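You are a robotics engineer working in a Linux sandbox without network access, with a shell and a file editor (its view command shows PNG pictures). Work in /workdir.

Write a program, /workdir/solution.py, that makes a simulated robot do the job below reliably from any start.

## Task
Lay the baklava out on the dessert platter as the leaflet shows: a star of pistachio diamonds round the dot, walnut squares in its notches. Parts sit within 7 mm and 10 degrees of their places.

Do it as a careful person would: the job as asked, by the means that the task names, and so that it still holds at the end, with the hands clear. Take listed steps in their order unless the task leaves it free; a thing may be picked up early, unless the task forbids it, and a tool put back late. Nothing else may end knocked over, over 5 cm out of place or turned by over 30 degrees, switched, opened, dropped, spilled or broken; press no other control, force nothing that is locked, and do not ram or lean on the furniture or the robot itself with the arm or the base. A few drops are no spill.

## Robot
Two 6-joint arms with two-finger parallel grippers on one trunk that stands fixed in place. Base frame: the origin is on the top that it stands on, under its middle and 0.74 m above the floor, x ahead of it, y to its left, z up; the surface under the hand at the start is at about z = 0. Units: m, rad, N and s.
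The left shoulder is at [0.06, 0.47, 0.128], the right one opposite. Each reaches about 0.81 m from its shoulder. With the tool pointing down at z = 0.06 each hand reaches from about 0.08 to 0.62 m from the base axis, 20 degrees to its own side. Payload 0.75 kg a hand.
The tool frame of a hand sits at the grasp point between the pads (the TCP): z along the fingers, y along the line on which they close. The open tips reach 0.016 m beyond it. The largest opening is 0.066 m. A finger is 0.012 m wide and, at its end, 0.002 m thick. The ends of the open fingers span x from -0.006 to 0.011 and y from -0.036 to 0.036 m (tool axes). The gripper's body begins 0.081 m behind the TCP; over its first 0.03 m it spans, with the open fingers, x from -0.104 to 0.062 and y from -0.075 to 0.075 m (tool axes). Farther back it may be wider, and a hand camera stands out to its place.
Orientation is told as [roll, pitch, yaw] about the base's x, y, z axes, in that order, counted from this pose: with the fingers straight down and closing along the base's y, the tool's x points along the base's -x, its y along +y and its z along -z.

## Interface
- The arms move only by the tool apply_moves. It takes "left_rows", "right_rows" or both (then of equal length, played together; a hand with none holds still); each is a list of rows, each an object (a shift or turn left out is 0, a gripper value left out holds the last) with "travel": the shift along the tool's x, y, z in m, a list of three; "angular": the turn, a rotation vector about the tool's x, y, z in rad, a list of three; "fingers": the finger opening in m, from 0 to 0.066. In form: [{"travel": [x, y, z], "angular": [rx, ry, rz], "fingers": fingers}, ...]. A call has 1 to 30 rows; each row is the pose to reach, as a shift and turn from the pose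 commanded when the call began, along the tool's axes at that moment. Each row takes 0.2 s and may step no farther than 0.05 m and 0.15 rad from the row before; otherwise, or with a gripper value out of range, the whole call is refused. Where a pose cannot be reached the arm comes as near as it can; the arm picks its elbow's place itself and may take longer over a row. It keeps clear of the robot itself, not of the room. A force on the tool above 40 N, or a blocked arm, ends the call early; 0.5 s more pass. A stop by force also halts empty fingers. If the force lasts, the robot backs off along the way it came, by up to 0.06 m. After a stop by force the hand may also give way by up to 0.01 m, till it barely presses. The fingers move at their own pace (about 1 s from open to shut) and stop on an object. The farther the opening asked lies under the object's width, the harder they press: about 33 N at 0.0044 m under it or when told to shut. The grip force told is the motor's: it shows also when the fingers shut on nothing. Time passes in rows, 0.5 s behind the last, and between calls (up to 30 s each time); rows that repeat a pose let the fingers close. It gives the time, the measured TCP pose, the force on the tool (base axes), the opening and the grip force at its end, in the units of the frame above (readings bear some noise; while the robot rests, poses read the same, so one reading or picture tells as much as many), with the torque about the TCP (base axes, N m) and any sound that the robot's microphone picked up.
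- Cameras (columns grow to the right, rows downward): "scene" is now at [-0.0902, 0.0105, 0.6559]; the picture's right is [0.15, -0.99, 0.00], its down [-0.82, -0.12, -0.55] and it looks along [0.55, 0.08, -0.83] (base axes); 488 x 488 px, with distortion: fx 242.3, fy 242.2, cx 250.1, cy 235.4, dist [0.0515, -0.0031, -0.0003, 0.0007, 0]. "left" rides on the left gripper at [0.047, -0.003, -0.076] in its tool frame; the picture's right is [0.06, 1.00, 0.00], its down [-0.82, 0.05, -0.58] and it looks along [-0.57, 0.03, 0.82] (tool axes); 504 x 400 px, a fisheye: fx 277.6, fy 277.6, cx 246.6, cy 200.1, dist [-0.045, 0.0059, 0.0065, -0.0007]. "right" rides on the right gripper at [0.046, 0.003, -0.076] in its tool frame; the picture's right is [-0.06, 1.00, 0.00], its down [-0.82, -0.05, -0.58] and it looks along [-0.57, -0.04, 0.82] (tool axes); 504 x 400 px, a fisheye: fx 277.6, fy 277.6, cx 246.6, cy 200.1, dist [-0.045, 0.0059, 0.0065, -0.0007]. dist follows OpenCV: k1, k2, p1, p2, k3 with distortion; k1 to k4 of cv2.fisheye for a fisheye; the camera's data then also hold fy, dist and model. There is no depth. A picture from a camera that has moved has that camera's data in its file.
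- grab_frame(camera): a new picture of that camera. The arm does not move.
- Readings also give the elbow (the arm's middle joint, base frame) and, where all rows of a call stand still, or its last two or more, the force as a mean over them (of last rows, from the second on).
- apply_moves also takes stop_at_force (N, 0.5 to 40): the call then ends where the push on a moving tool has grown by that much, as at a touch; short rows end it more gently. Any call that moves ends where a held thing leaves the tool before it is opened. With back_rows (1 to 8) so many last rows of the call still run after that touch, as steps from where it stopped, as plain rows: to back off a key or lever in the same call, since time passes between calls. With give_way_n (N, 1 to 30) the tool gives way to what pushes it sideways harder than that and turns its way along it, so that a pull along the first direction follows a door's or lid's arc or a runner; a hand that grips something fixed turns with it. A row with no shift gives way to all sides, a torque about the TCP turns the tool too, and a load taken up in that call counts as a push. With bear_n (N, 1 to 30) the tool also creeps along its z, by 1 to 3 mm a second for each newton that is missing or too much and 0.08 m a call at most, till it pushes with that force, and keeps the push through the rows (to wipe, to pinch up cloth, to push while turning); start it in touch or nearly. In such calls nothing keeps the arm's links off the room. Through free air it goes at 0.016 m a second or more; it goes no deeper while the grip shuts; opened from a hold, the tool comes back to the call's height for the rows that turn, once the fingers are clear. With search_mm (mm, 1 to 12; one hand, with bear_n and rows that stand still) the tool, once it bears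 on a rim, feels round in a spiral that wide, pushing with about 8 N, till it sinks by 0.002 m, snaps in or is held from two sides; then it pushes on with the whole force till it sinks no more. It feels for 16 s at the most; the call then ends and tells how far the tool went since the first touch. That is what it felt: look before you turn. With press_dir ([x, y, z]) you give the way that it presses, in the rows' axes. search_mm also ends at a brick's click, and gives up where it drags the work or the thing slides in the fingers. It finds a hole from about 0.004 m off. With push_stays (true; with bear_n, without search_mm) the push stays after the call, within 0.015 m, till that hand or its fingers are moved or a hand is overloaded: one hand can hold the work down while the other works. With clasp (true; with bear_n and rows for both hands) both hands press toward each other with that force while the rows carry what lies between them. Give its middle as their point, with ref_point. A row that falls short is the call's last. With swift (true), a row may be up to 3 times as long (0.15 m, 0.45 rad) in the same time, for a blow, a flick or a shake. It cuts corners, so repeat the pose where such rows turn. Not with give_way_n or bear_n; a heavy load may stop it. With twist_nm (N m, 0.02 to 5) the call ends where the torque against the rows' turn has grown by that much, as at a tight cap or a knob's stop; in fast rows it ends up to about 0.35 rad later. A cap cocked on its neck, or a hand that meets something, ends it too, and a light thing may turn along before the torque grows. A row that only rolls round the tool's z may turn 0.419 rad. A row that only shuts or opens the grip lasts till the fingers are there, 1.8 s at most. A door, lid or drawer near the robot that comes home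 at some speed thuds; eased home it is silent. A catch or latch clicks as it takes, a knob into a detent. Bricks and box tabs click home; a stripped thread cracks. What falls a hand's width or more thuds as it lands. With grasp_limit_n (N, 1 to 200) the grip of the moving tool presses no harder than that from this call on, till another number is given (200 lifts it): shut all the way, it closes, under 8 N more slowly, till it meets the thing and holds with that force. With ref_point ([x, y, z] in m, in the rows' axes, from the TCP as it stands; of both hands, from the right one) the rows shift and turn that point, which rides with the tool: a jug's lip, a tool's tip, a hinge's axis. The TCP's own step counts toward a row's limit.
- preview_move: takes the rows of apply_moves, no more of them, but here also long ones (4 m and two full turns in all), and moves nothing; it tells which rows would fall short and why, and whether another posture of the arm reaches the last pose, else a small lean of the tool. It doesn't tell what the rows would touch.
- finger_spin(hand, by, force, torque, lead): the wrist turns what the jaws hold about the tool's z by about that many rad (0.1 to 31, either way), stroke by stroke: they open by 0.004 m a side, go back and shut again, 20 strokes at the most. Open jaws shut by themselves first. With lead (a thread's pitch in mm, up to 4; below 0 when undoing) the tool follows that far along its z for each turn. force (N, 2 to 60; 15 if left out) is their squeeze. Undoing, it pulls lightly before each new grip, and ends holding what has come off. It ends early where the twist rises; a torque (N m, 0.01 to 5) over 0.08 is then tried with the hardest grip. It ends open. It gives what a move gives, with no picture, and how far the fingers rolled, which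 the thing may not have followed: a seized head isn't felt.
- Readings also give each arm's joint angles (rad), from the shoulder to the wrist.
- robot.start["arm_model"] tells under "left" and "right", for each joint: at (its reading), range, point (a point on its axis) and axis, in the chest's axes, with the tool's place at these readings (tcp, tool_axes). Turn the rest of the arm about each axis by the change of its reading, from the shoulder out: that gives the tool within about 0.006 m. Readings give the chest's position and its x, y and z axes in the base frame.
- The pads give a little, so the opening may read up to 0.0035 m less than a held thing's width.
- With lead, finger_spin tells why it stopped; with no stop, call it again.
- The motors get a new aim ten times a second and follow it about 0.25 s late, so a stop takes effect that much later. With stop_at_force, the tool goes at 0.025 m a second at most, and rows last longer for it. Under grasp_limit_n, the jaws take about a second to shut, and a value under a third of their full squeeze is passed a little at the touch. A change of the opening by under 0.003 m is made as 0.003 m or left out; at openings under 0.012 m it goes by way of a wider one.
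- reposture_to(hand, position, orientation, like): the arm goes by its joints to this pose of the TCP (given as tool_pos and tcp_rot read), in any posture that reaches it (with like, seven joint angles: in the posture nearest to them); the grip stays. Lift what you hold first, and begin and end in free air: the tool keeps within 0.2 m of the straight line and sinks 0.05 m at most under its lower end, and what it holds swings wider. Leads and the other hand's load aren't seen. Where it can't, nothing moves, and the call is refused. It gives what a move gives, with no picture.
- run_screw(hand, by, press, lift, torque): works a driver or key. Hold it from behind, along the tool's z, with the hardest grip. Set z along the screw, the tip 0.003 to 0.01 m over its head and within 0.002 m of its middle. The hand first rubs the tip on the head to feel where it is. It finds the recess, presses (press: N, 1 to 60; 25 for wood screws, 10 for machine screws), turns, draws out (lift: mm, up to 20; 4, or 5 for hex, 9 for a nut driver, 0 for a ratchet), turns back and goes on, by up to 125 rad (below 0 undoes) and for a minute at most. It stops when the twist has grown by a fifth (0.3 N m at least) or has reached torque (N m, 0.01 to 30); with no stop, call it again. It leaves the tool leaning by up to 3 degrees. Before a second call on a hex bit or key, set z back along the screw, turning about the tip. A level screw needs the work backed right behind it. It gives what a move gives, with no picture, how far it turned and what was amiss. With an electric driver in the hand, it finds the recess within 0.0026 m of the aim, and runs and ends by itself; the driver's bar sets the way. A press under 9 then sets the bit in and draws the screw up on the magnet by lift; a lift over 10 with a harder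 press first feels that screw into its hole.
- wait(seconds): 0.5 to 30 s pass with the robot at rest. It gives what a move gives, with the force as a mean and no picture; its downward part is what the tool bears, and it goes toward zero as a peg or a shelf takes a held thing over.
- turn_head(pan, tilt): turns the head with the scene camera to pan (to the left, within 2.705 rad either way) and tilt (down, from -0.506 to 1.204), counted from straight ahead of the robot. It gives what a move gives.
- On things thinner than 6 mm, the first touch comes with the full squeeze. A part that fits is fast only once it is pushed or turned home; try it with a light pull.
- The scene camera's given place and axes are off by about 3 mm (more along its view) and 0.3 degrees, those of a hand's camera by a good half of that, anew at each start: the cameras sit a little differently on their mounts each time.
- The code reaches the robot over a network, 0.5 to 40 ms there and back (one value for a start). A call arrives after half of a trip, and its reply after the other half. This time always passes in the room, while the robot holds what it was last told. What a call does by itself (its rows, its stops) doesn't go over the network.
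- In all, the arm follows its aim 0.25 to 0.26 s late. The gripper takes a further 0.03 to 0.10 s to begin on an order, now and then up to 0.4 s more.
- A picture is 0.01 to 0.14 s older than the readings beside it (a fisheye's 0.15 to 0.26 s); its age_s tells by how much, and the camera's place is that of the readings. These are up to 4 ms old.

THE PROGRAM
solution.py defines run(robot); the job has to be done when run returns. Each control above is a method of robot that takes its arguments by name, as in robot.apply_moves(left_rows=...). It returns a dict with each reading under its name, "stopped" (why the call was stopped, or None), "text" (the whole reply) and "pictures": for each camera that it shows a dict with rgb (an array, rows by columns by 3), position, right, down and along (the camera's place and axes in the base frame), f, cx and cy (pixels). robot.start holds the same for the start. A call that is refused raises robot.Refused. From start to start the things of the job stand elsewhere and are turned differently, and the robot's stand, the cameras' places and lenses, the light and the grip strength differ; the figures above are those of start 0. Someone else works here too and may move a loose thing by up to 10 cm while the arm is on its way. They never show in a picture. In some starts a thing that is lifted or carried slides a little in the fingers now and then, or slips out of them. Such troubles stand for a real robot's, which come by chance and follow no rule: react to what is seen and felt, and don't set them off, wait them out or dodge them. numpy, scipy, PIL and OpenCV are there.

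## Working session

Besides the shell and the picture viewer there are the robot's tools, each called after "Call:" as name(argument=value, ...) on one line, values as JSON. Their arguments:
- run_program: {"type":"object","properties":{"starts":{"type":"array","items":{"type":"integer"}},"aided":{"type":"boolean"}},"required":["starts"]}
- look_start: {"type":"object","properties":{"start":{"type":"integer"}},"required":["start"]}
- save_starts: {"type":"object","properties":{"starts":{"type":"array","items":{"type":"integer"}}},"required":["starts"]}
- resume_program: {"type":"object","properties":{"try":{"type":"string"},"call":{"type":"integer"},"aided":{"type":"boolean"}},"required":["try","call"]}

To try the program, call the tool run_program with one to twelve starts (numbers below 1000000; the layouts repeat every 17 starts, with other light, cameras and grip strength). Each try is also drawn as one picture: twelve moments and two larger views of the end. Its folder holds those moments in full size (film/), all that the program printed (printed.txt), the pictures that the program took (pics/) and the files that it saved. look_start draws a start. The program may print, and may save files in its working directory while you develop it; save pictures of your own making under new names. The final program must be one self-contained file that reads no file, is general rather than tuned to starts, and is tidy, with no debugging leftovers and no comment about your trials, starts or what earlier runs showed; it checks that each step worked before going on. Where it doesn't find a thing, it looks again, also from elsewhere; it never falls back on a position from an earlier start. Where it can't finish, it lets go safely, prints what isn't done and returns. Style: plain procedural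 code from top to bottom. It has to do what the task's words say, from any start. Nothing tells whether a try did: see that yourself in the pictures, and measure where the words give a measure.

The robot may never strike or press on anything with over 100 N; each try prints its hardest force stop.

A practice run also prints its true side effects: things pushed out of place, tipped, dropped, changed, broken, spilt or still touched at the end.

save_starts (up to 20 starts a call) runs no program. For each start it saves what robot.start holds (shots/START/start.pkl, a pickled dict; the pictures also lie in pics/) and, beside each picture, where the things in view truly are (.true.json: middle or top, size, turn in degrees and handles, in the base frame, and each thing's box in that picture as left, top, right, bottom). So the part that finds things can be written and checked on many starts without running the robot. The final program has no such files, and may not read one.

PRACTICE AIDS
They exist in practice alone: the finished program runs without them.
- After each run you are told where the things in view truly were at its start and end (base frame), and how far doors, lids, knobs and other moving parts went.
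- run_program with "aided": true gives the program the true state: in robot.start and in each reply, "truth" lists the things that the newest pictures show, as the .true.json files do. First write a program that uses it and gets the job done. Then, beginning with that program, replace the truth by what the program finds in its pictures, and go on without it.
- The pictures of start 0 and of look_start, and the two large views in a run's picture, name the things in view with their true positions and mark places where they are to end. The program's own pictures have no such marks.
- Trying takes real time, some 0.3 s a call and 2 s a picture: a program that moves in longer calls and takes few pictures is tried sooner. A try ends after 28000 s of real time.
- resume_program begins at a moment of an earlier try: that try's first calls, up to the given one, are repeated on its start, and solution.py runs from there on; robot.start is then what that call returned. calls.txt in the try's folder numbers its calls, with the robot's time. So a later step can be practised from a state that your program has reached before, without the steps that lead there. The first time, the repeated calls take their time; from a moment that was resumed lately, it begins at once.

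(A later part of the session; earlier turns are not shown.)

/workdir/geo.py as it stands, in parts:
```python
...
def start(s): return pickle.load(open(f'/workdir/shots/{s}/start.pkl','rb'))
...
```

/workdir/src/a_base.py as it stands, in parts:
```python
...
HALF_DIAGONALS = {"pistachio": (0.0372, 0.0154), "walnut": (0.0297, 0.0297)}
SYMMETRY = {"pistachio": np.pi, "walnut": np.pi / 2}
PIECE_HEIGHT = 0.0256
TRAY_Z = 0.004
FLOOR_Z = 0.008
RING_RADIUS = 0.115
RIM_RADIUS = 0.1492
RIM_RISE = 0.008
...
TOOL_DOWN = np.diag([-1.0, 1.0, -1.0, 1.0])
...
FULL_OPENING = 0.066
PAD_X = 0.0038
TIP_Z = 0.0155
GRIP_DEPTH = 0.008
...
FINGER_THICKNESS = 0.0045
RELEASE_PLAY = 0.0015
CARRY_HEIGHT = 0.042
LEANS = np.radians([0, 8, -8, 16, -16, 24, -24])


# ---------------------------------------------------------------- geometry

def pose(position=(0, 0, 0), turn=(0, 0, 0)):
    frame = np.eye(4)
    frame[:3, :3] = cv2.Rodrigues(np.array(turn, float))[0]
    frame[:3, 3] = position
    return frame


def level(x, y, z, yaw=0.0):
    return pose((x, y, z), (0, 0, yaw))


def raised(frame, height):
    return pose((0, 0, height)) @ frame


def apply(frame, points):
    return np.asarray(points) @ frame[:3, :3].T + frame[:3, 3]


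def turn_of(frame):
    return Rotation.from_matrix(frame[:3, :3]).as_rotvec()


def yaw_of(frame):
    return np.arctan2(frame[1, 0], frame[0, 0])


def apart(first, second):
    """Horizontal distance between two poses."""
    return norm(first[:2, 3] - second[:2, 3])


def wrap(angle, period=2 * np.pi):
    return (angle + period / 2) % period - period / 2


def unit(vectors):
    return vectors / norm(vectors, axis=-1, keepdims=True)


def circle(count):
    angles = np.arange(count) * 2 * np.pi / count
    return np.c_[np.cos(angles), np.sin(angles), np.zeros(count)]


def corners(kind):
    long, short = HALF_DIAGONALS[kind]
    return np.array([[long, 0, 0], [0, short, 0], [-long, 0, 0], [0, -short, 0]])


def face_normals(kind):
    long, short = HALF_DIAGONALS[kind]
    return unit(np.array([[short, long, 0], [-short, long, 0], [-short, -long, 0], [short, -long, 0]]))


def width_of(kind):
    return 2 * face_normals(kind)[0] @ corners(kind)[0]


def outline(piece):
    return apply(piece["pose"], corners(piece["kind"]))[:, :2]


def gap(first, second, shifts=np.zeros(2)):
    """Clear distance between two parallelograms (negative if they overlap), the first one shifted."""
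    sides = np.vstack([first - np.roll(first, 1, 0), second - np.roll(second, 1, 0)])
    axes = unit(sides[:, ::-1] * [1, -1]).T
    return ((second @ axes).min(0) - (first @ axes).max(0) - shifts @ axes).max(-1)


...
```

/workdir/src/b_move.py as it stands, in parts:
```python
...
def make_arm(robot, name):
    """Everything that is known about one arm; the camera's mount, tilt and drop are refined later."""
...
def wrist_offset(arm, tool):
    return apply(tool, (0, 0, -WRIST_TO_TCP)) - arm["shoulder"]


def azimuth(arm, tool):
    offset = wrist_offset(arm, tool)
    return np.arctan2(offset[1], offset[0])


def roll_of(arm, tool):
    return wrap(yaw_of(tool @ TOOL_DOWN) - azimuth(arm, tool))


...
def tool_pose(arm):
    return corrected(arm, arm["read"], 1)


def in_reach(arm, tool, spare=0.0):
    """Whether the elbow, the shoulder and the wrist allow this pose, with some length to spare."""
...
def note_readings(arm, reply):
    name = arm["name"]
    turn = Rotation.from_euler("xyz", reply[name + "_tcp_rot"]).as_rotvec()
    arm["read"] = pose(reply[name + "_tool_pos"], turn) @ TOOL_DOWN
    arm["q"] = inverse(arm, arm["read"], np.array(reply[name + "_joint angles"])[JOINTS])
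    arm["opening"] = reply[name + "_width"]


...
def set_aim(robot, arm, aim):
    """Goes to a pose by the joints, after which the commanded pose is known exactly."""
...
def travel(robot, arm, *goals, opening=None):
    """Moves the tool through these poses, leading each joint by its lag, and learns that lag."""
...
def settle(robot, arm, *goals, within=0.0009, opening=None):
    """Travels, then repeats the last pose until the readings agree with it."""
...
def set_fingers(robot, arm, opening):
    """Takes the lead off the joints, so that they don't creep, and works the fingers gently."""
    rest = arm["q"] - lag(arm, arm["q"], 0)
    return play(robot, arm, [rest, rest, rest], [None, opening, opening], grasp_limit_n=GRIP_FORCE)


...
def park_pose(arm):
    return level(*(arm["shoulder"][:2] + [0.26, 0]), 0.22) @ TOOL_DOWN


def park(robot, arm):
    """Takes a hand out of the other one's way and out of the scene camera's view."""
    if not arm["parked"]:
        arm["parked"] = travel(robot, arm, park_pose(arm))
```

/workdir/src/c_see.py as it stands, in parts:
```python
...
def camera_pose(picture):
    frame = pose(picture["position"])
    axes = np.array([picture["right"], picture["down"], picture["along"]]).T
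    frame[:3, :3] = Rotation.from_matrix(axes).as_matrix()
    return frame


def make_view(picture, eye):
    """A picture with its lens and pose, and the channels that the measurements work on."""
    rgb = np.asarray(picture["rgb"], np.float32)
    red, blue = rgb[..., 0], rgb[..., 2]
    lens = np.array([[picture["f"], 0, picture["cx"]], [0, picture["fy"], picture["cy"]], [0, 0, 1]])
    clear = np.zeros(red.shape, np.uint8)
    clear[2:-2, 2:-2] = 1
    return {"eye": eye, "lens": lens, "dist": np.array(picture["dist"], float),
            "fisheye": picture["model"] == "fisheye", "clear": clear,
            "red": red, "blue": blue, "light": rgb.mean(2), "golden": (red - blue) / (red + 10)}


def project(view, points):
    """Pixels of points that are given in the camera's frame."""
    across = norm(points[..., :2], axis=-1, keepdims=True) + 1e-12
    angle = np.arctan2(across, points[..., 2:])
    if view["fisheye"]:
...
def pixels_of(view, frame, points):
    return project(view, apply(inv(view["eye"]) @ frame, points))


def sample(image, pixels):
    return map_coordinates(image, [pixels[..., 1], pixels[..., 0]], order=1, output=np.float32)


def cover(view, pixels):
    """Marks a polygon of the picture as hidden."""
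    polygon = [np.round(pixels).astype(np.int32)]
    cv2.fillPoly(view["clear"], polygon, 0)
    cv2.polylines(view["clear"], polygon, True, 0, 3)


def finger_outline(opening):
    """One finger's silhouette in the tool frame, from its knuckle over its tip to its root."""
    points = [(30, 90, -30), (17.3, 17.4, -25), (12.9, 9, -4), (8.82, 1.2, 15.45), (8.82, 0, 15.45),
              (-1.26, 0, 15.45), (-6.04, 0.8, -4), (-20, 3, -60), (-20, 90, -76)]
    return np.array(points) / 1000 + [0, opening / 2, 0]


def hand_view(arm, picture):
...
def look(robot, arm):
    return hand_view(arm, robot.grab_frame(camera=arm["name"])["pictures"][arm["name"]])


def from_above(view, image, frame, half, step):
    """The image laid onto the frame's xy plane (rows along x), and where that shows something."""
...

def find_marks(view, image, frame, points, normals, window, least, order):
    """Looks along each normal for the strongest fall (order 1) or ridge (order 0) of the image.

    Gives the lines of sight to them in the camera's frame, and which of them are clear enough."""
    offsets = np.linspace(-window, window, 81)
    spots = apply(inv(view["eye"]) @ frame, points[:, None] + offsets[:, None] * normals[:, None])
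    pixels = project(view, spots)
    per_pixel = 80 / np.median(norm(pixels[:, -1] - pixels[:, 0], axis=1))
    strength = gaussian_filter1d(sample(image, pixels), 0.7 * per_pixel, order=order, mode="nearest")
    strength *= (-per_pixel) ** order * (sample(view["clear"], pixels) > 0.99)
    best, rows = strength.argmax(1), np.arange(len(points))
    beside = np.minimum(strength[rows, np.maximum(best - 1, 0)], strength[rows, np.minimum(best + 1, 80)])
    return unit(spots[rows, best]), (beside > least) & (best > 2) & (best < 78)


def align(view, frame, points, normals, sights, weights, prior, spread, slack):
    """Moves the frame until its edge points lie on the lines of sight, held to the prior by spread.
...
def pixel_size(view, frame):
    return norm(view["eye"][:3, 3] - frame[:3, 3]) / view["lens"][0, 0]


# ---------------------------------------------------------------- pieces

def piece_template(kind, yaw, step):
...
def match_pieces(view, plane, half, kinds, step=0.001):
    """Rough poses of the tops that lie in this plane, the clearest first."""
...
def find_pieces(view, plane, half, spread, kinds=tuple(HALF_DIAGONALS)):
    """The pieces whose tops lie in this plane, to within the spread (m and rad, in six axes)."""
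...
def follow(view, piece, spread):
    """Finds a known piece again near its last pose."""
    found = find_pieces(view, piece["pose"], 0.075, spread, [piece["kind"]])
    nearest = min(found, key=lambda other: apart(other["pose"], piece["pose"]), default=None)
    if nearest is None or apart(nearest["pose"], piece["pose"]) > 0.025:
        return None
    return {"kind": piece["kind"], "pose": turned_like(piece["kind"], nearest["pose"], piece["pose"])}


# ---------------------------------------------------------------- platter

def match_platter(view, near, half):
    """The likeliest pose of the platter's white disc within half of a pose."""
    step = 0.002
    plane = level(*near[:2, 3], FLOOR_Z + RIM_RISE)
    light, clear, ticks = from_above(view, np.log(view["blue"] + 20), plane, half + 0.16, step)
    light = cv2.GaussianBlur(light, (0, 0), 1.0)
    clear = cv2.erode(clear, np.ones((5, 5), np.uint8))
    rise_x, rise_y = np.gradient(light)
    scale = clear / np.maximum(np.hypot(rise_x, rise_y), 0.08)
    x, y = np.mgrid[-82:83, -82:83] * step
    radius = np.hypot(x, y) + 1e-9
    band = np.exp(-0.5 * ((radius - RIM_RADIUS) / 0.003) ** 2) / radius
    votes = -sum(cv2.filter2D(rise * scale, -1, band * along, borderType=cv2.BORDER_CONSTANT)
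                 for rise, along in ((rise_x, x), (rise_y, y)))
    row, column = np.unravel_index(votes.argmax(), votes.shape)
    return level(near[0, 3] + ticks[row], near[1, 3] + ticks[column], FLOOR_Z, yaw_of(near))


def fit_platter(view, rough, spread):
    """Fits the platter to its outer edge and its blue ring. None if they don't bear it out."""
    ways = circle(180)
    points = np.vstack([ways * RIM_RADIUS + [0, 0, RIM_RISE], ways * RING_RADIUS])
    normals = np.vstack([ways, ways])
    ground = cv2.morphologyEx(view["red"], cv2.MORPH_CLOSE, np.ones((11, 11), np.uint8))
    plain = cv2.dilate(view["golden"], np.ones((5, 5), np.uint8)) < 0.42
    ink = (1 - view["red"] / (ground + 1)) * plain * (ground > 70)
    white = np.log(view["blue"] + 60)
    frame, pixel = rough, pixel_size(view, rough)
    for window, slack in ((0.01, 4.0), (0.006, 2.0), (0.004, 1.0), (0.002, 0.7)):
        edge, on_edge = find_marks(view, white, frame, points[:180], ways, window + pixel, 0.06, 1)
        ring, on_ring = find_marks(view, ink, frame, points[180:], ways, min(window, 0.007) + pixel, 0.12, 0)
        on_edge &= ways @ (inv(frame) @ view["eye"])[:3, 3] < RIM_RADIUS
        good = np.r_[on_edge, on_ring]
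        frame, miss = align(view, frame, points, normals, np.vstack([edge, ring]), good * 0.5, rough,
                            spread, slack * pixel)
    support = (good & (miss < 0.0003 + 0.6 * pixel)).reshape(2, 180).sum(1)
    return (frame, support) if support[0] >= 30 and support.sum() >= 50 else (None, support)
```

View /workdir/v/a.png

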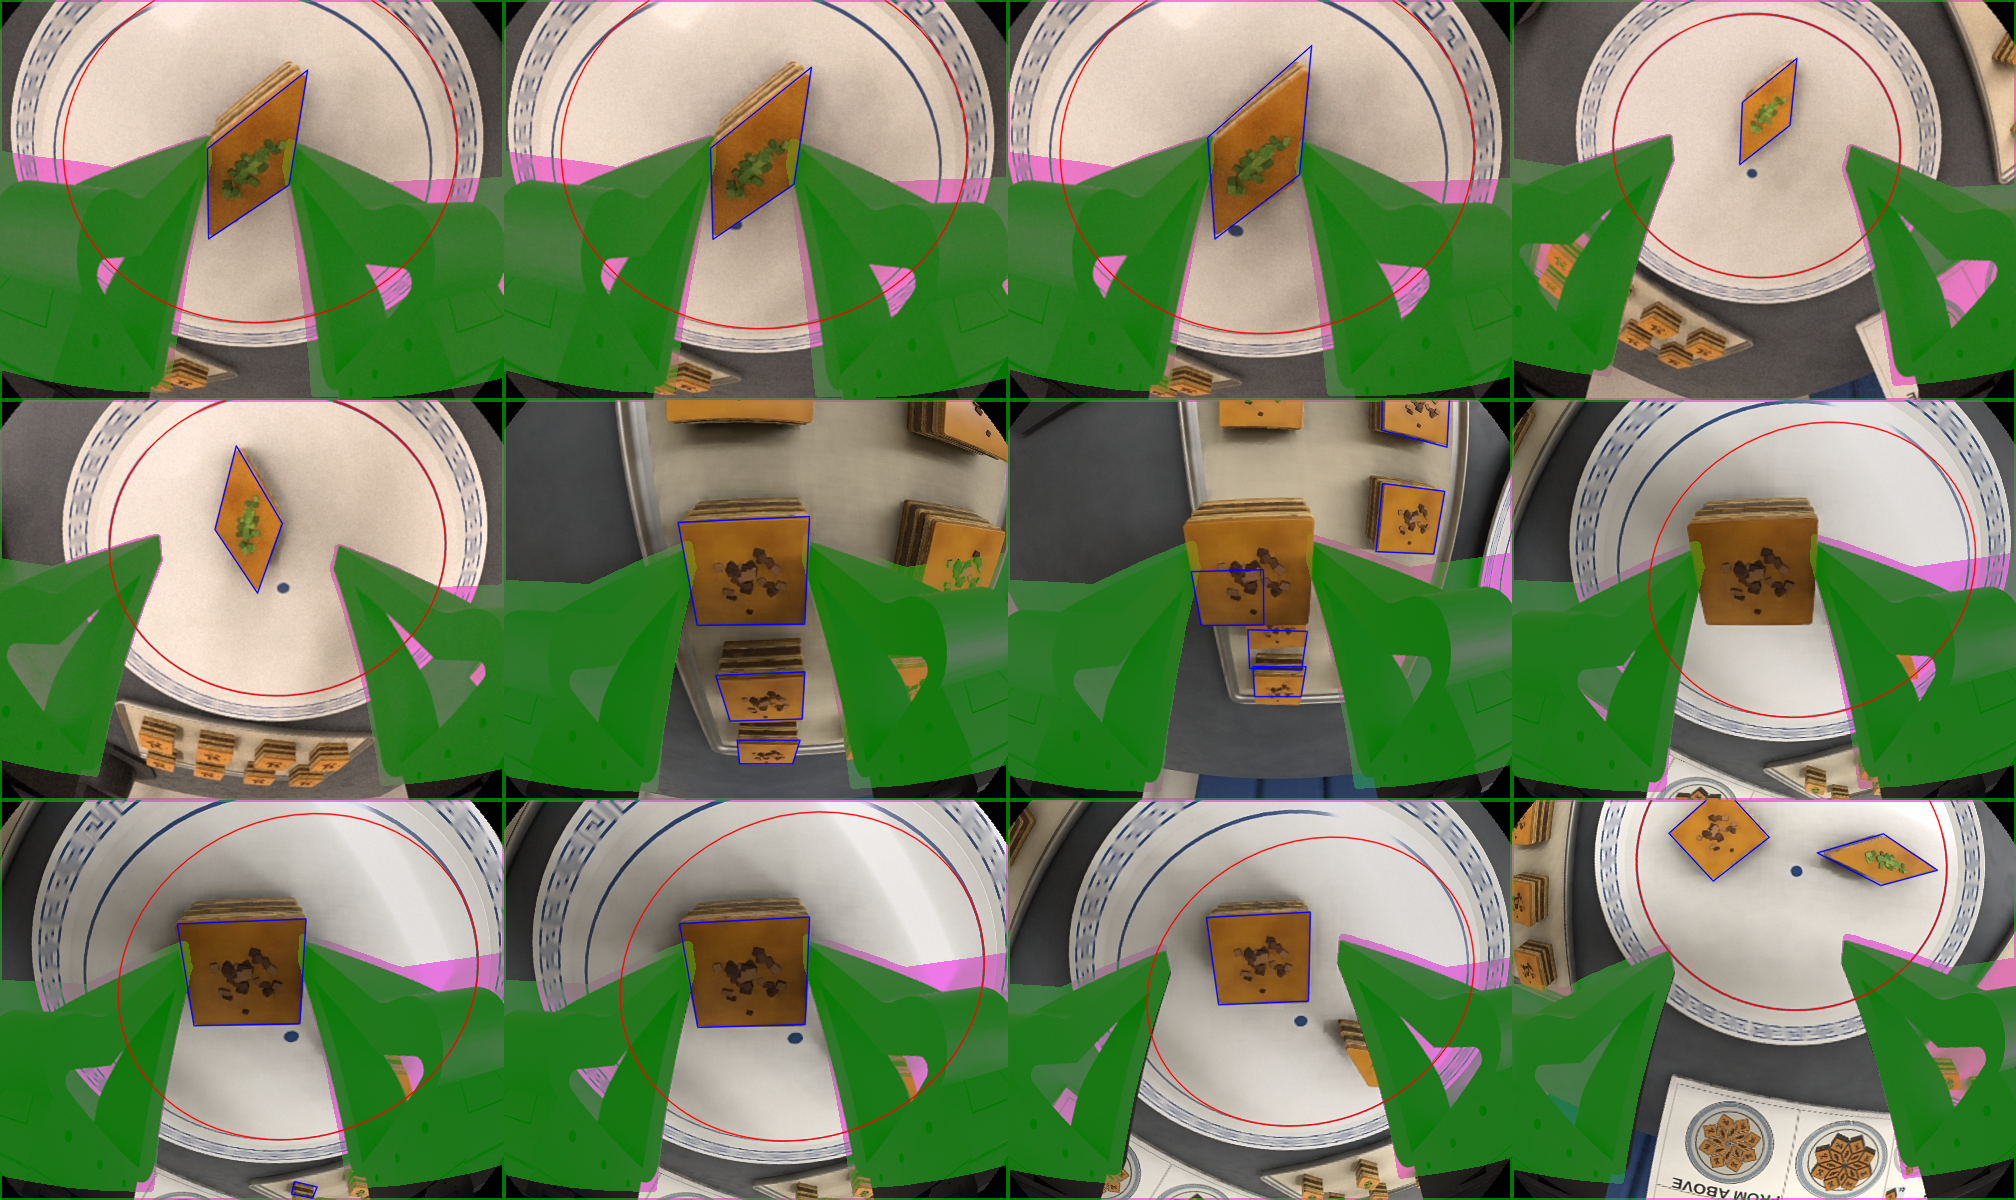

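```bash
cd /workdir/src && python3 - <<'EOF'
s=open('c_see.py').read()
s=s[:s.index('# ---------------------------------------------------------------- platter')]
s=s.replace('''    return {"eye": eye, "lens": lens, "dist": np.array(picture["dist"], float),
            "fisheye": picture["model"] == "fisheye", "clear": clear,
            "red": red, "blue": blue, "light": rgb.mean(2), "golden": (red - blue) / (red + 10)}
''','''    return {"eye": eye, "lens": lens, "dist": np.array(picture["dist"], float),
            "fisheye": picture["model"] == "fisheye", "inside": clear.copy(), "clear": clear,
            "red": red, "blue": blue, "golden": (red - blue) / (red + 10)}


def without_lines(image):
    """The image with its thin dark lines painted over."""
    return cv2.morphologyEx(image, cv2.MORPH_CLOSE, cv2.getStructuringElement(cv2.MORPH_ELLIPSE, (13, 13)))
''')
s=s.replace("(30, 90, -30)","(22, 90, -30)").replace("(-20, 3, -60)","(-20, 5, -60)")
s=s.replace('''    found = find_pieces(view, piece["pose"], 0.075, spread, [piece["kind"]])
''','''    found = find_pieces(dict(view, clear=view["inside"]), piece["pose"], 0.075, spread, [piece["kind"]])
''')
s=s.replace('''    Gives the lines of sight to them in the camera's frame, and which of them are clear enough."""''','''    Gives the lines of sight to them in the camera's frame, and which of them are strong enough."""''')
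s=s.replace('''def find_marks(''','''def in_sight(view, frame, points):
    return sample(view["clear"], pixels_of(view, frame, points)) > 0.99


def find_marks(''')
s=s.replace('''# ---------------------------------------------------------------- pieces
''','''def calibrate_mount(arm, picture):
    """Finds where the camera really sits from the outlines of the fingers before a bright ground."""
    points = finger_outline(arm["opening"])
    edges = [points[pair, :] * [1, side, 1] for side in (1, -1) for pair in ([2, 3], [4, 5], [5, 6])]
    mount = arm["mount"].copy()
    for window in (9, 6, 4, 2.5, 2):
        view = make_view(picture, mount)
        light = np.log(np.maximum(view["red"], view["blue"]) + 40)
        offsets = np.linspace(-window, window, 81)
        slopes, misses = [], []
        for (first, last), side in zip(edges, np.repeat([1, -1], 3)):
            spots = first + np.linspace(0.2, 0.85, 12)[:, None] * (last - first)
            pixels = pixels_of(view, pose(), spots)
            outward = unit((pixels[-1] - pixels[0])[::-1] * [-side, side])
            profile = sample(light, pixels[:, None] + offsets[:, None] * outward)
            step = gaussian_filter1d(profile, 28 / window, order=1, mode="nearest") * 40 / window
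            moved = [pixels_of(view, pose(-0.001 * axis), spots) for axis in np.eye(3)]
            good = step.max(1) > 0.08
            slopes.append(((np.array(moved) - pixels) @ outward).T[good])
            misses.append(offsets[step.argmax(1)][good])
        slopes, misses, shift = np.vstack(slopes), np.concatenate(misses), np.zeros(3)
        so_far = (mount - arm["mount"])[:3, 3] * 1000
        for _ in range(8):
            weighted = slopes.T / (1 + ((misses - slopes @ shift) / (window / 4)) ** 2)
            shift = np.linalg.solve(weighted @ slopes + 0.05 * np.eye(3), weighted @ misses - 0.05 * so_far)
        mount[:3, 3] += shift / 1000
    if (abs(misses - slopes @ shift) < 0.5).sum() < 40:
        return False
    arm["mount"] = mount
    return True


# ---------------------------------------------------------------- pieces
''')
s+='''# ---------------------------------------------------------------- platter

def match_platter(view, near, half):
    """The likeliest pose of the platter's white disc within half of a pose."""
    step = 0.002
    plane = level(*near[:2, 3], FLOOR_Z + RIM_RISE)
    white = np.log(view["blue"] + 20)
    white, clear, ticks = from_above(view, white, plane, half + 0.16, step)
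    white = cv2.GaussianBlur(cv2.morphologyEx(white, cv2.MORPH_CLOSE, np.ones((5, 5), np.uint8)), (0, 0), 1.0)
    rise_x, rise_y = np.gradient(white)
    scale = cv2.erode(clear, np.ones((5, 5), np.uint8)) / np.maximum(np.hypot(rise_x, rise_y), 0.12)
    x, y = np.mgrid[-82:83, -82:83] * step
    radius = np.hypot(x, y) + 1e-9
    band = np.exp(-0.5 * ((radius - RIM_RADIUS) / 0.003) ** 2) / radius
    votes = -sum(cv2.filter2D(rise * scale, -1, band * along, borderType=cv2.BORDER_CONSTANT)
                 for rise, along in ((rise_x, x), (rise_y, y)))
    row, column = np.unravel_index(votes.argmax(), votes.shape)
    return level(near[0, 3] + ticks[row], near[1, 3] + ticks[column], FLOOR_Z, yaw_of(near))


def fit_platter(view, rough, spread):
    """Fits the platter to its outer edge and its blue ring. None if they don't bear it out."""
    ways = circle(180)
    rim, ring = ways * RIM_RADIUS + [0, 0, RIM_RISE], ways * RING_RADIUS
    ground = without_lines(view["red"])
    plain = cv2.dilate(view["golden"], np.ones((5, 5), np.uint8)) < 0.42
    ink = (1 - view["red"] / (ground + 1)) * plain * (ground > 70)
    white = np.log(without_lines(view["blue"]) + 60)
    frame, pixel = rough, pixel_size(view, rough)
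    for window, slack in ((0.012, 6.0), (0.009, 3.0), (0.006, 2.0), (0.004, 1.0), (0.002, 0.7)):
        to_rim, on_rim = find_marks(view, white, frame, rim, ways, window + pixel, 0.06, 1)
        to_ring, on_ring = find_marks(view, ink, frame, ring, ways, window + pixel, 0.12, 0)
        from_within = ways @ (inv(frame) @ view["eye"])[:3, 3] < RIM_RADIUS
        good = np.r_[on_rim & from_within, on_ring & (window < 0.008)]
        frame, miss = align(view, frame, np.vstack([rim, ring]), np.vstack([ways, ways]),
                            np.vstack([to_rim, to_ring]), good * 0.5, rough, spread, slack * pixel)
    on_rim, on_ring = (good & (miss < 0.0003 + 0.6 * pixel)).reshape(2, -1).sum(1)
    shown = (from_within & in_sight(view, frame, rim)).sum()
    return frame if on_rim >= max(20, 0.55 * shown) and on_rim + on_ring >= 45 else None


def measure_platter(arm, view, world, spread):
    """Finds the platter in a hand's picture. As it lies level at a known height, it also shows how far
    the hand truly leans and hangs from its readings; the arm and the view are set right by that."""
    platter = (fit_platter(view, match_platter(view, world["platter"], 0.12), spread))
    if platter is None:
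        platter = fit_platter(view, world["platter"], spread)
    if platter is None:
        return False
    in_camera = inv(view["eye"]) @ platter
    arm["tilt"] += apply(level(0, 0, 0, -azimuth(arm, arm["read"])), np.cross(platter[:3, 2], [0, 0, 1]))
    arm["drop"] += (tool_pose(arm) @ arm["mount"] @ in_camera)[2, 3] - FLOOR_Z
    view["eye"] = tool_pose(arm) @ arm["mount"]
    world["platter"] = level(*(view["eye"] @ in_camera)[:2, 3], FLOOR_Z, yaw_of(world["platter"]))
    return True


def pieces_on_platter(view, world):
    """The pieces that stand on the platter, in its frame."""
    tops = raised(world["platter"], PIECE_HEIGHT)
    pieces = find_pieces(view, tops, 0.17, ON_LEVEL)
    return [dict(piece, pose=inv(world["platter"]) @ piece["pose"]) for piece in pieces
            if apart(piece["pose"], tops) < 0.14]


def star_yaw(pieces):
    """By how much the pieces that lie in the star show it to be turned; None if there are too few."""
    turns = []
    for piece in pieces:
        place = min((place for place in places() if place["kind"] == piece["kind"]),
                    key=lambda place: apart(place["pose"], piece["pose"]))
        turn = wrap(yaw_of(piece["pose"]) - yaw_of(place["pose"]), SYMMETRY[piece["kind"]])
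        if apart(place["pose"], piece["pose"]) < 0.012 and abs(turn) < 0.15:
            turns.append(turn)
    return np.median(turns) if turns else None


'''
open('c_see.py','w').write(s)
s=open('a_base.py').read()
s=s.replace('''LEANS = np.radians([0, 8, -8, 16, -16, 24, -24])
''','''LEANS = np.radians([0, 8, -8, 16, -16, 24, -24])

# How far a fitted pose may stray from the expected one, along and about x, y and z (m, rad).
UNKNOWN = (0.02, 0.02, 0.01, 0.05, 0.05, 0.2)
ON_LEVEL = (0.02, 0.02, 0.0005, 0.005, 0.005, 0.2)
NEARLY_LEVEL = (0.02, 0.02, 0.004, 0.015, 0.015, 0.2)
IN_HAND = (0.02, 0.02, 0.003, 0.03, 0.03, 0.1)
''')
open('a_base.py','w').write(s)
EOF
cat > d_plan.py <<'EOF'
# ---------------------------------------------------------------- planning

def spot(kind, radius, direction, turn=0.0):
    """A piece's pose on the platter, in the platter's frame."""
    frame = level(0, 0, 0, np.radians(direction)) @ level(radius, 0, PIECE_HEIGHT, np.radians(turn))
    return {"kind": kind, "pose": frame}


def places():
    return [dict(spot(kind, radius, direction), step=step)
            for step, (kind, radius, directions) in enumerate(STEPS) for direction in directions]


def handover_spots(kind):
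    """Spots in the star's notches where a piece can wait, askew, for the other hand."""
    return [spot(kind, radius, 22.5 + 45 * notch, turn) for notch in range(8)
            for radius, turn in {"pistachio": [(0.095, 90), (0.08, 90)], "walnut": [(0.093, 45)]}[kind]]


def in_base(world, piece):
    return dict(piece, pose=world["platter"] @ piece["pose"])


def off_place(piece, place):
    """How far (m) and by how much (rad) a piece lies off a place."""
    turn = wrap(yaw_of(piece["pose"]) - yaw_of(place["pose"]), SYMMETRY[place["kind"]])
    return apart(piece["pose"], place["pose"]), abs(turn)


def fills(piece, place):
    distance, turn = off_place(piece, place)
    return piece["kind"] == place["kind"] and distance < 0.0055 and turn < np.radians(7)


def grasp_pose(kind, face, lean):
    """The tool's pose in the piece's frame: the pads on this face and the opposite one, at their middle."""
    normal = face_normals(kind)[face]
    facing = level(0, 0, -GRIP_DEPTH / 2, np.arctan2(normal[1], normal[0]) - np.pi / 2)
    return facing @ pose(turn=(0, -lean, 0)) @ TOOL_DOWN @ pose((-PAD_X, 0, GRIP_DEPTH / 2 - TIP_Z))


def finger_prints(piece, grasp, play):
    """The room that the two fingers take beside a piece, as high as its neighbours' tops."""
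    near, far = width_of(piece["kind"]) / 2, width_of(piece["kind"]) / 2 + play + FINGER_THICKNESS
    along, across = np.cross(grasp[:3, 1], [0, 0, 1]), grasp[:3, 1] * [1, 1, 0]
    return [apply(piece["pose"], [x * along + side * y * across for x, y in
                                  ((-0.007, near), (0.007, near), (0.007, far), (-0.007, far))])[:, :2]
            for side in (1, -1)]


def finger_room(piece, grasp, others, shifts=np.zeros(2)):
    """How far the fingers can open on either side of a piece before they meet another."""
    room = np.full(shifts.shape[:-1], 0.02)
    for other in others:
        if apart(other["pose"], piece["pose"]) < 0.08:
            for finger in finger_prints(piece, grasp, 0.0):
                room = np.minimum(room, gap(finger, outline(other), shifts))
    return room


def body_room(piece, others, shifts=np.zeros(2)):
    room = np.full(shifts.shape[:-1], 0.02)
    for other in others:
        room = np.minimum(room, gap(outline(piece), outline(other), shifts))
    return room


def eased(place, grasp, others):
    """The place, shifted just enough to leave room for the piece and the fingers, and what that costs."""
    shifts = np.mgrid[-16:17, -16:17].reshape(2, -1).T * 0.00025
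    shifts = shifts[norm(shifts, axis=1) <= 0.004]
    lack = (np.maximum(0.003 - body_room(place, others, shifts), 0) ** 2
            + np.maximum(RELEASE_PLAY + 0.0003 - finger_room(place, grasp, others, shifts), 0) ** 2)
    cost = np.sqrt(norm(shifts, axis=1) ** 2 + 12 * lack)
    return dict(place, pose=pose((*shifts[cost.argmin()], 0)) @ place["pose"]), cost.min()


def reach_cost(arm, tool, spare):
    """Infinite where the hand can't both hover over this pose and come down to it."""
    if not (in_reach(arm, tool, spare) and in_reach(arm, raised(tool, CARRY_HEIGHT), spare)):
        return np.inf
    return 0.1 * abs(roll_of(arm, tool)) + 20 * max(norm(wrist_offset(arm, tool)) - 0.56, 0)


def best_landing(arm, world, place, grasp, others, spare):
    """The best way round to set a piece that is held so down at a place: (cost, the piece's pose)."""
    options = []
    for turn in np.arange(0, 2 * np.pi - 0.01, SYMMETRY[place["kind"]]):
        turned = dict(place, pose=place["pose"] @ level(0, 0, 0, turn))
        cost = reach_cost(arm, world["platter"] @ turned["pose"] @ grasp, spare)
        if cost < np.inf:
            cost += 250 * eased(turned, grasp, others)[1]
        options.append((cost, turned))
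    return min(options, key=lambda option: option[0])


def best_grasp(arm, world, piece, around, place, others):
    """The best grasp with which this arm takes a piece (among those around it) to a place (among the
    others): (cost, grasp)."""
    options = [(np.inf, None)]
    for lean in LEANS:
        for face in range(4):
            grasp = grasp_pose(piece["kind"], face, lean)
            cost = 4 * abs(lean) + reach_cost(arm, piece["pose"] @ grasp, 0.006)
            if cost < min(option[0] for option in options):
                cost += 200 * max(0.004 - finger_room(piece, grasp, around), 0)
                options.append((cost + best_landing(arm, world, place, grasp, others, 0.006)[0], grasp))
    return min(options, key=lambda option: option[0])


def free_spots(kind, others, place):
    """The handover spots that are free, and clear of the place that is to be filled."""
    return [waiting for waiting in handover_spots(kind) if body_room(waiting, [*others, place]) > 0.002]


def plan_move(arms, world, piece, around, place, others):
    """How a piece gets on its way to a place: (arm, grasp, where it is set down), or None.

    If no arm reaches both, one sets it down on the platter where the other can take it on."""
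    direct = [(*best_grasp(arm, world, piece, around, place, others), arm) for arm in arms]
    cost, grasp, arm = min(direct, key=lambda option: option[0])
    if cost < np.inf:
        return arm, grasp, place
    options = [(np.inf, None)]
    beside = [in_base(world, other) for other in others]
    for giver, taker in (arms, arms[::-1]):
        for waiting in free_spots(piece["kind"], others, place):
            cost, grasp = best_grasp(giver, world, piece, around, waiting, others)
            if cost < min(option[0] for option in options):
                cost += best_grasp(taker, world, in_base(world, waiting), beside, place, others)[0]
                options.append((cost, (giver, grasp, waiting)))
    return min(options, key=lambda option: option[0])[1]


EOF
cat > e_job.py <<'EOF'
# ---------------------------------------------------------------- looking round

def take_turn(robot, arms, arm):
    for other in arms:
        if other is not arm:
            park(robot, other)


def nearest_arm(arms, frame):
    return min(arms, key=lambda arm: norm(frame[:2, 3] - arm["shoulder"][:2]))


def face(robot, arms, arm, target, distance, swing=0.0):
    """Points the hand's camera at a target from this distance, as steeply as the arm reaches."""
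    take_turn(robot, arms, arm)
    way = target[:2, 3] - arm["shoulder"][:2]
    ahead = arm["mount"][:3, 3] + distance * np.array([-np.sin(0.3), 0, np.cos(0.3)])
    for lean in np.radians(np.arange(0, 41, 4)):
        goal = (level(*target[:3, 3], np.arctan2(way[1], way[0])) @ pose(turn=(0, -lean, 0))
                @ level(0, 0, 0, swing) @ TOOL_DOWN @ pose(-ahead))
        if in_reach(arm, goal, 0.015):
            return travel(robot, arm, goal, opening=FULL_OPENING)
    return False


def scene_view(robot, arms):
    take_turn(robot, arms, None)
    picture = robot.grab_frame(camera="scene")["pictures"]["scene"]
    return make_view(picture, camera_pose(picture))


def spot_platter(robot, arms, world):
    table = level(0.35, 0, 0, yaw_of(world["platter"]))
    world["platter"] = match_platter(scene_view(robot, arms), table, 0.3)


def calibrate(robot, arms, arm, world):
    """Learns the camera's place on the hand and the hand's true lean, over the white platter."""
    for swing in (0.0, 0.6, -0.6):
        if face(robot, arms, arm, world["platter"], 0.22, swing):
            picture = robot.grab_frame(camera=arm["name"])["pictures"][arm["name"]]
            if calibrate_mount(arm, picture) and measure_platter(arm, hand_view(arm, picture), world, UNKNOWN):
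                return True
        spot_platter(robot, arms, world)
    return False


def survey(robot, arms, arm, world):
    """Looks at the whole platter and notes what lies on it."""
    for swing in (0.0, 0.0, 0.5, -0.5):
        aimed = world["platter"]
        if face(robot, arms, arm, aimed, 0.29, swing):
            view = look(robot, arm)
            if measure_platter(arm, view, world, UNKNOWN):
                if apart(aimed, world["platter"]) > 0.025:
                    continue
                world["laid"] = pieces_on_platter(view, world)
                turn = level(0, 0, 0, star_yaw(world["laid"]) or 0.0)
                world["platter"] = world["platter"] @ turn
                world["laid"] = [dict(piece, pose=inv(turn) @ piece["pose"]) for piece in world["laid"]]
                return True
        spot_platter(robot, arms, world)
        arm = nearest_arm(arms, world["platter"])
    return False


def off_platter(world, pieces):
    return [piece for piece in pieces if apart(piece["pose"], world["platter"]) > 0.14]


def find_supply(robot, arms, world, kind):
    """A piece of this kind that lies off the platter, and its neighbours. Looks first where such pieces
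    were last seen, then wherever the scene camera shows something like one."""
    tops = TRAY_Z + PIECE_HEIGHT
    for from_scene in (False, True):
        leads = world["supply"][kind][:1]
        if from_scene:
            leads = match_pieces(scene_view(robot, arms), level(0.3, 0, tops), 0.64, [kind], 0.002)
        for lead in off_platter(world, leads)[:12]:
            arm = nearest_arm(arms, lead["pose"])
            if not face(robot, arms, arm, lead["pose"], 0.24):
                continue
            seen = find_pieces(look(robot, arm), level(*lead["pose"][:2, 3], tops), 0.17, NEARLY_LEVEL)
            wanted = [piece for piece in off_platter(world, seen) if piece["kind"] == kind]
            wanted.sort(key=lambda piece: apart(piece["pose"], world["platter"]))
            if wanted:
                world["supply"][kind] = wanted[1:]
                return wanted[0], [piece for piece in seen if piece is not wanted[0]]
    return None, []


# ---------------------------------------------------------------- handling

def over(arm, goal):
    """The goal, at the height that the tool has now."""
    return raised(goal, tool_pose(arm)[2, 3] - goal[2, 3])


def holds(arm, kind):
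    return abs(arm["opening"] - width_of(kind)) < 0.004


def pick(robot, arm, piece, grasp, around):
    """Takes a piece by two opposite faces and lifts it. Tells whether it hangs in the fingers."""
    play = np.clip(finger_room(piece, grasp, around) - 0.001, RELEASE_PLAY, 0.007)
    opening = width_of(piece["kind"]) + 2 * play
    path = [raised(piece["pose"] @ grasp, CARRY_HEIGHT)]
    for _ in range(7):
        if not settle(robot, arm, *path, within=0.0012 if len(path) > 1 else 0.004, opening=opening):
            break
        piece = follow(look(robot, arm), piece, NEARLY_LEVEL)
        if piece is None:
            break
        goal = piece["pose"] @ grasp
        aside, above = apart(goal, tool_pose(arm)), tool_pose(arm)[2, 3] - goal[2, 3]
        if aside < 0.0018 and abs(above) < 0.0015:
            if set_fingers(robot, arm, 0.0) and holds(arm, piece["kind"]):
                return rise(robot, arm, CARRY_HEIGHT) and holds(arm, piece["kind"])
            set_fingers(robot, arm, opening)
            break
        if above < 0.02 and aside > 0.006:
            path = [raised(tool_pose(arm), 0.025), raised(goal, 0.025)]
        elif above > 0.02:
            path = [raised(goal, 0.02), raised(goal, 0.004)]
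        else:
            path = [over(arm, goal), goal]
    rise(robot, arm, CARRY_HEIGHT)
    return False


def cover_piece(view, piece):
    top = corners(piece["kind"]) * 1.05
    pixels = pixels_of(view, piece["pose"], np.vstack([top, top - [0, 0, PIECE_HEIGHT]]))
    cover(view, cv2.convexHull(pixels.astype(np.float32))[:, 0])


def choose_landing(arm, world, place, grasp):
    """The place, the right way round for this grasp; if it is blocked or out of reach, a free spot."""
    others = world["laid"]
    cost, landing = best_landing(arm, world, place, grasp, others, 0.0)
    if cost < np.inf and body_room(eased(landing, grasp, others)[0], others) > 0.0008:
        return landing
    options = [best_landing(arm, world, waiting, grasp, others, 0.003)
               for waiting in free_spots(place["kind"], others, place)]
    cost, landing = min(options, key=lambda option: option[0], default=(np.inf, None))
    return landing if cost < np.inf else None


def put_down(robot, arm, world, place, grasp):
    """Carries the held piece over its place and lowers it by sight. Tells whether it stands there."""
    kind, height, landing = place["kind"], CARRY_HEIGHT, None
    for attempt in range(12):
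        if landing is None:
            landing = choose_landing(arm, world, place, grasp)
            if landing is None:
                return False
        goal = world["platter"] @ eased(landing, grasp, world["laid"])[0]["pose"] @ grasp
        aside, above = apart(goal, tool_pose(arm)), tool_pose(arm)[2, 3] - goal[2, 3]
        if attempt and aside < 0.0013 + 0.0001 * attempt and above < 0.0012:
            return True
        if attempt == 0 or aside > 0.015:
            path = [raised(tool_pose(arm), max(CARRY_HEIGHT - above, 0)), raised(goal, CARRY_HEIGHT)]
            done = settle(robot, arm, *path[attempt == 0:], within=0.004)
        else:
            height = 0.012 if above > 0.018 else 0.0
            done = (aside < 0.0009 or settle(robot, arm, over(arm, goal))) and settle(robot, arm, raised(goal, height))
        if not holds(arm, kind):
            return False
        if not done:
            landing = None
        view = look(robot, arm)
        held = follow(view, {"kind": kind, "pose": tool_pose(arm) @ inv(grasp)}, IN_HAND)
        if held:
            grasp = inv(held["pose"]) @ tool_pose(arm)
        cover_piece(view, {"kind": kind, "pose": tool_pose(arm) @ inv(grasp)})
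        if not measure_platter(arm, view, world, NEARLY_LEVEL):
            print("platter not seen")
            continue
        if attempt == 0:
            seen = pieces_on_platter(view, world)
            world["laid"] = seen + [piece for piece in world["laid"] if body_room(piece, seen) > -0.004]
    return False


def let_go(robot, arm, kind):
    """Opens just clear of the piece and draws the fingers straight up."""
    set_fingers(robot, arm, width_of(kind) + 2 * RELEASE_PLAY)
    rise(robot, arm, CARRY_HEIGHT)


# ---------------------------------------------------------------- the job

def open_places(world):
    return [place for place in places() if not any(fills(piece, place) for piece in world["laid"])]


def run(robot):
    arms = [make_arm(robot, name) for name in ("left", "right")]
    world = {"platter": level(0, 0, 0), "laid": [], "supply": {kind: [] for kind in HALF_DIAGONALS}}
    for arm in arms:
        set_aim(robot, arm, park_pose(arm))
        arm["parked"] = True
    spot_platter(robot, arms, world)
    for arm in arms[::-1]:
        if not calibrate(robot, arms, arm, world):
            print("not calibrated")
    for _ in range(30):
        if not survey(robot, arms, arm, world):
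            print("no platter")
            break
        todo = open_places(world)
        if not todo:
            break
        strays = [piece for piece in world["laid"] if not any(fills(piece, place) for place in places())]
        todo = [place for place in todo if place["step"] == todo[0]["step"]]
        kind = todo[0]["kind"]
        mine = [piece for piece in strays if piece["kind"] == kind]
        if mine:
            stray, place = min(((piece, place) for piece in mine for place in todo),
                               key=lambda pair: apart(pair[0]["pose"], pair[1]["pose"]))
            if apart(stray["pose"], place["pose"]) > 0.03 and world.get("next") is not None:
                place = min(todo, key=lambda place: apart(place["pose"], world["next"]["pose"]))
            world["laid"] = [piece for piece in world["laid"] if piece is not stray]
            piece, around = in_base(world, stray), [in_base(world, other) for other in world["laid"]]
        else:
            piece, around = find_supply(robot, arms, world, kind)
            if piece is None:
                print("no supply")
                break
            place = max(todo, key=lambda place: apart(in_base(world, place)["pose"], piece["pose"]))
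        world["next"] = place
        plan = plan_move(arms, world, piece, around, place, world["laid"])
        if plan is None:
            print("no plan")
            break
        arm, grasp, landing = plan
        take_turn(robot, arms, arm)
        if pick(robot, arm, piece, grasp, around):
            if put_down(robot, arm, world, landing, grasp):
                let_go(robot, arm, kind)
            elif holds(arm, kind):
                print("stuck with piece")
                break
    take_turn(robot, arms, None)
EOF
cat > z_dev.py <<'EOF'


# ================= dev only =================
import pickle as _pk, time as _tm, traceback as _tb
_LOG=[]; _EV=[]; _T=[0.0]
def _ev(*a):
    s=' '.join(str(x) for x in a); _EV.append((len(_LOG),s))
def print(*a,**k):
    _ev('PRINT',*a); __builtins__['print'](*a,**k) if isinstance(__builtins__,dict) else __builtins__.print(*a,**k)
class _Proxy:
    def __init__(s,r): s.r=r; s.start=r.start
    def __getattr__(s,n):
        def f(**k):
            o=getattr(s.r,n)(**k); _LOG.append((n,k,o)); _T[0]=o.get('time_s',_T[0]); return o
        return f
def _mm(T): return np.round(T[:3,3]*1000,1).tolist()
def _wrap(name,fmt):
    g=globals(); f=g[name]
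    def w(*a,**k):
        o=f(*a,**k)
        try:
            t=fmt(o,*a,**k)
            if t: _ev(name,t)
        except Exception as e: _ev(name,'fmt error',repr(e))
        return o
    g[name]=w
def _deg(v): return np.round(np.degrees(v),1).tolist()
def _f_travel(o,robot,arm,*goals,**k):
    m=tool_pose(arm)
    return f"{arm['name']} {o} goal {_mm(goals[-1])} err {np.round((m-goals[-1])[:3,3]*1000,1).tolist()} rot {_deg(turn_of(m@inv(goals[-1])))} w {arm['opening']} t {_T[0]}"
_wrap('travel',_f_travel)
_wrap('recover',lambda o,r,arm:arm['name'])
_wrap('set_fingers',lambda o,r,arm,op:f"{op:.4f} -> {arm['opening']} at {_mm(tool_pose(arm))}")
_wrap('calibrate_mount',lambda o,arm,p:f"{arm['name']} {o} {_mm(arm['mount'])}")
_wrap('measure_platter',lambda o,arm,v,w,s:f"{arm['name']} {o} {_mm(w['platter'])} tilt {_deg(arm['tilt'][:2])} drop {arm['drop']*1000:.1f}")
_wrap('follow',lambda o,v,p,s:'None' if o is None else f"{_mm(o['pose'])} moved {np.round((o['pose']-p['pose'])[:3,3]*1000,1).tolist()} rot {_deg(turn_of(o['pose']@inv(p['pose'])))} n {_deg(o['pose'][:2,2])}")
def _laid(w):
    out=[]
    for p in w['laid']:
        d,t=min((off_place(p,pl) for pl in places() if pl['kind']==p['kind']))
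        out.append(f"{p['kind'][0]}{np.degrees(np.arctan2(p['pose'][1,3],p['pose'][0,3]))%360:.0f}:{d*1000:.1f}/{np.degrees(t):.0f}")
    return f"n={len(out)} yaw {np.degrees(yaw_of(w['platter'])):.1f} "+' '.join(sorted(out))
_W={}
def _f_survey(o,r,arms,arm,w):
    _W['w']=w; _W['arms']=arms; return f"{o} {_laid(w)}"
_wrap('survey',_f_survey)
_wrap('find_supply',lambda o,r,a,w,k:f"{k} {None if o[0] is None else _mm(o[0]['pose'])} around {len(o[1])}")
_wrap('plan_move',lambda o,arms,w,p,ar,pl,ot:'None' if o is None else f"{o[0]['name']} lean {np.degrees(np.arcsin(o[1][2,0])):.0f} place {_mm(pl['pose'])} {'direct' if o[2] is pl else 'via '+str(_mm(o[2]['pose']))}")
_wrap('pick',lambda o,*a:str(o))
_wrap('put_down',lambda o,*a:str(o))
_run=run
def run(robot):
    t0=_tm.process_time()
    try: _run(_Proxy(robot))
    except Exception: print(_tb.format_exc())
    for n,k,o in _LOG:
        for p in o.get('pictures',{}).values(): p['rgb']=cv2.imencode('.png',p['rgb'])[1] if not globals().get('_REPLAY') else p['rgb']
    if not globals().get('_REPLAY'): _pk.dump(dict(start=robot.start,log=_LOG),open('log.pkl','wb'))
    open(globals().get('_REPLAY') or 'events.txt','w').write('\n'.join(f'{i} {s}' for i,s in _EV)+'\n')
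    print('calls',len(_LOG),'pics',sum(n=='grab_frame' for n,_,_ in _LOG),'sim',_T[0],'cpu',round(_tm.process_time()-t0),'stops',[(i+1,o['stopped'][:40]) for i,(_,_,o) in enumerate(_LOG) if o.get('stopped')])
    if _W: print(_laid(_W['w']))
EOF
cat > /workdir/build.sh <<'EOF'
#!/bin/bash
cd /workdir/src
if [ "$1" = final ]; then cat a_base.py b_move.py c_see.py d_plan.py e_job.py > ../solution.py; else cat a_base.py b_move.py c_see.py d_plan.py e_job.py z_dev.py > ../solution.py; fi
python3 -m py_compile ../solution.py && wc -l ../solution.py
EOF
chmod +x /workdir/build.sh; /workdir/build.sh
cd /workdir; cat > t2.py <<'EOF'
import pickle,time,sys,json
exec(''.join(open(f'src/{n}.py').read() for n in ('a_base','b_move','c_see','d_plan','e_job')))
np.set_printoptions(precision=2,suppress=True,linewidth=200)
class Rb: pass
if 1:
  D=pickle.load(open('runs/005_start9/log.pkl','rb')); rb=Rb(); rb.start=D['start']
  arms={h:make_arm(rb,h) for h in ('left','right')}
  for i,l in enumerate(D['log']):
    h=l['hand']
    if l['kind']!='pic' or h=='scene' or i<20: continue
    a=arms[h]; note_readings(a,l['read']); p=l['r']['pictures'][h]
    b=dict(a); ok=calibrate_mount(b,p) if a['opening']>0.06 else None
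    w={'platter':level(0.295,-0.01,FLOOR_Z)}
    v=hand_view(a,p); m=measure_platter(a,v,w,UNKNOWN)
    if ok is not None or i%3==0: print(i,h,ok,(b['mount']-a['mount'])[:3,3]*1000,m,w['platter'][:2,3]*1000,np.degrees(a['tilt'][:2]),round(a['drop']*1000,1))
for s in range(17):
    st=pickle.load(open(f'shots/{s}/start.pkl','rb')); T=json.load(open(f'shots/{s}/pics/000_scene.true.json'))['things']
    p=st['pictures']['scene']; v=make_view(p,camera_pose(p))
    f=match_platter(v,level(0.35,0,0),0.3); out=[]
    t=time.time()
    for kind in HALF_DIAGONALS:
        L=match_pieces(v,level(0.3,0,0.0296),0.64,[kind],0.002)
        def cl(l):
            t=min(T,key=lambda t:norm(np.array(t['centre'][:2])-l['pose'][:2,3])); return t['name'][0] if norm(np.array(t['centre'][:2])-l['pose'][:2,3])<0.02 else '?'
        out.append(''.join(cl(l) for l in L)[:24])
    print(s,(f[:2,3]-T[0]['centre'][:2])*1000,out,round(time.time()-t,1))
EOF
python3 t2.py
```

```text
1080 ../solution.py
20 left True [-0.49 -0.46  0.57] False [295. -10.] [0. 0.] 0.0
23 left True [-0.51 -0.43  0.53] False [295. -10.] [0. 0.] 0.0
33 left None [0. 0. 0.] True [299.57  -5.81] [-3.12 -1.36] -2.1
39 left None [0. 0. 0.] True [299.45  -5.72] [-3.13 -1.41] -2.1
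45 left None [0. 0. 0.] True [299.3   -5.61] [-3.04 -1.42] -1.9
49 left True [-0.44 -0.45  0.44] True [299.83  -5.98] [-3.13 -1.52] -2.1
51 left True [-0.43 -0.45  0.44] True [300.86  -6.04] [-3.24 -1.54] -1.7
53 left True [-0.42 -0.45  0.44] True [300.48  -5.66] [-3.22 -1.49] -2.1
55 left True [-0.43 -0.46  0.44] True [300.17  -7.3 ] [-3.42 -1.43] -2.0
57 left True [-0.44 -0.45  0.43] True [300.51  -5.88] [-3.23 -1.62] -2.2
61 right True [ 2.92 -0.38 -3.2 ] False [295. -10.] [0. 0.] 0.0
64 right True [ 2.45 -0.02 -1.96] False [295. -10.] [0. 0.] 0.0
66 right None [0. 0. 0.] False [295. -10.] [0. 0.] 0.0
69 right None [0. 0. 0.] False [295. -10.] [0. 0.] 0.0
72 right None [0. 0. 0.] True [291.14  -5.6 ] [-2.97  1.67] 1.1
78 right None [0. 0. 0.] True [291.34  -5.73] [-2.9   1.63] 1.3
84 right None [0. 0. 0.] True [291.36  -5.65] [-2.88  1.64] 1.4
90 right True [ 2.36 -0.04 -1.41] True [291.14  -5.82] [-2.92  1.61] 1.5
92 right True [ 2.39 -0.01 -1.44] True [291.07  -6.09] [-3.08  1.59] 2.4
94 right True [ 2.31 -0.03 -1.43] True [291.12  -6.07] [-3.18  1.46] 1.1
96 right True [ 2.34 -0.04 -1.4 ] True [293.05  -7.73] [-3.39  1.22] 1.5
98 right True [ 2.37 -0.05 -1.33] True [289.65  -5.36] [-3.1   1.69] 1.2
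0 [3. 2.] ['ppp?pwp?ppwwp???ww?w?ppw', 'wwwww?ww?pppppppp???????'] 3.8
1 [2. 0.] ['pppwpwww?www?pwp?pp???p?', 'wwwwwwpp?pppwppp????????'] 3.8
2 [5. 2.] ['ppppp?ppwpw?ww?wwwww????', 'wwww?wwwppppp???'] 3.8
3 [-2. -3.] ['wpppwwwwwpw?wwpppp??????', 'wwwwww?wpp??????'] 3.7
4 [3. 0.] ['ppppppppw?ww?w?w??www?w?', 'wwwppwwp?w?p?wpppp??????'] 3.8
5 [5. 2.] ['?wwp?pwwwppwpwppp??????', 'wwww??wwwpppppppp???????'] 3.7
6 [-7.  2.] ['ppwwpw?w?pwwwpppp???????', 'wwwwww?w?pppppppp???????'] 3.8
7 [6. 5.] ['pp?pwwp?ww?wwpppwp??????', 'wwwww??wwpppppppp???????'] 3.7
8 [-1.  2.] ['ppppppwpw?wp?ww??ww?????', 'ww?wwpppwp?p?wwpppw?????'] 3.7
9 [ 7. -4.] ['ppppwwpwpwp?w??w?pw????p', 'wwwww?wwpppp?p????'] 3.7
10 [1. 0.] ['pwppwwppwwwwp?ww?p??pp??', 'wwpwpppppwpwwpww????????'] 3.8
11 [ 1. -3.] ['pppwpw?w?pwwpw??pp?pw?w?', 'wp?ppwwpp?wpppww?ww?????'] 3.7
12 [0. 1.] ['ppppwppppw?ww?ww?www????', 'wwwwww?wpppppppp???????'] 3.7
13 [2. 0.] ['pppwp?wwwwwwwwwppwp?pw??', 'wwwwwww??pppppppp???????'] 3.8
14 [4. 4.] ['w?ppwpwp?www?wppwpppp???', 'wwwwww??wpppppppp???????'] 3.8
15 [4. 3.] ['pwpppww?pp?w?pwwwppp?w?p', 'wwww?pwppppwp?ppw???????'] 3.7
16 [ 5. -3.] ['ppppwwpp??wwpp??w???ww??', 'wwwwpppp???pww???????'] 3.9
```

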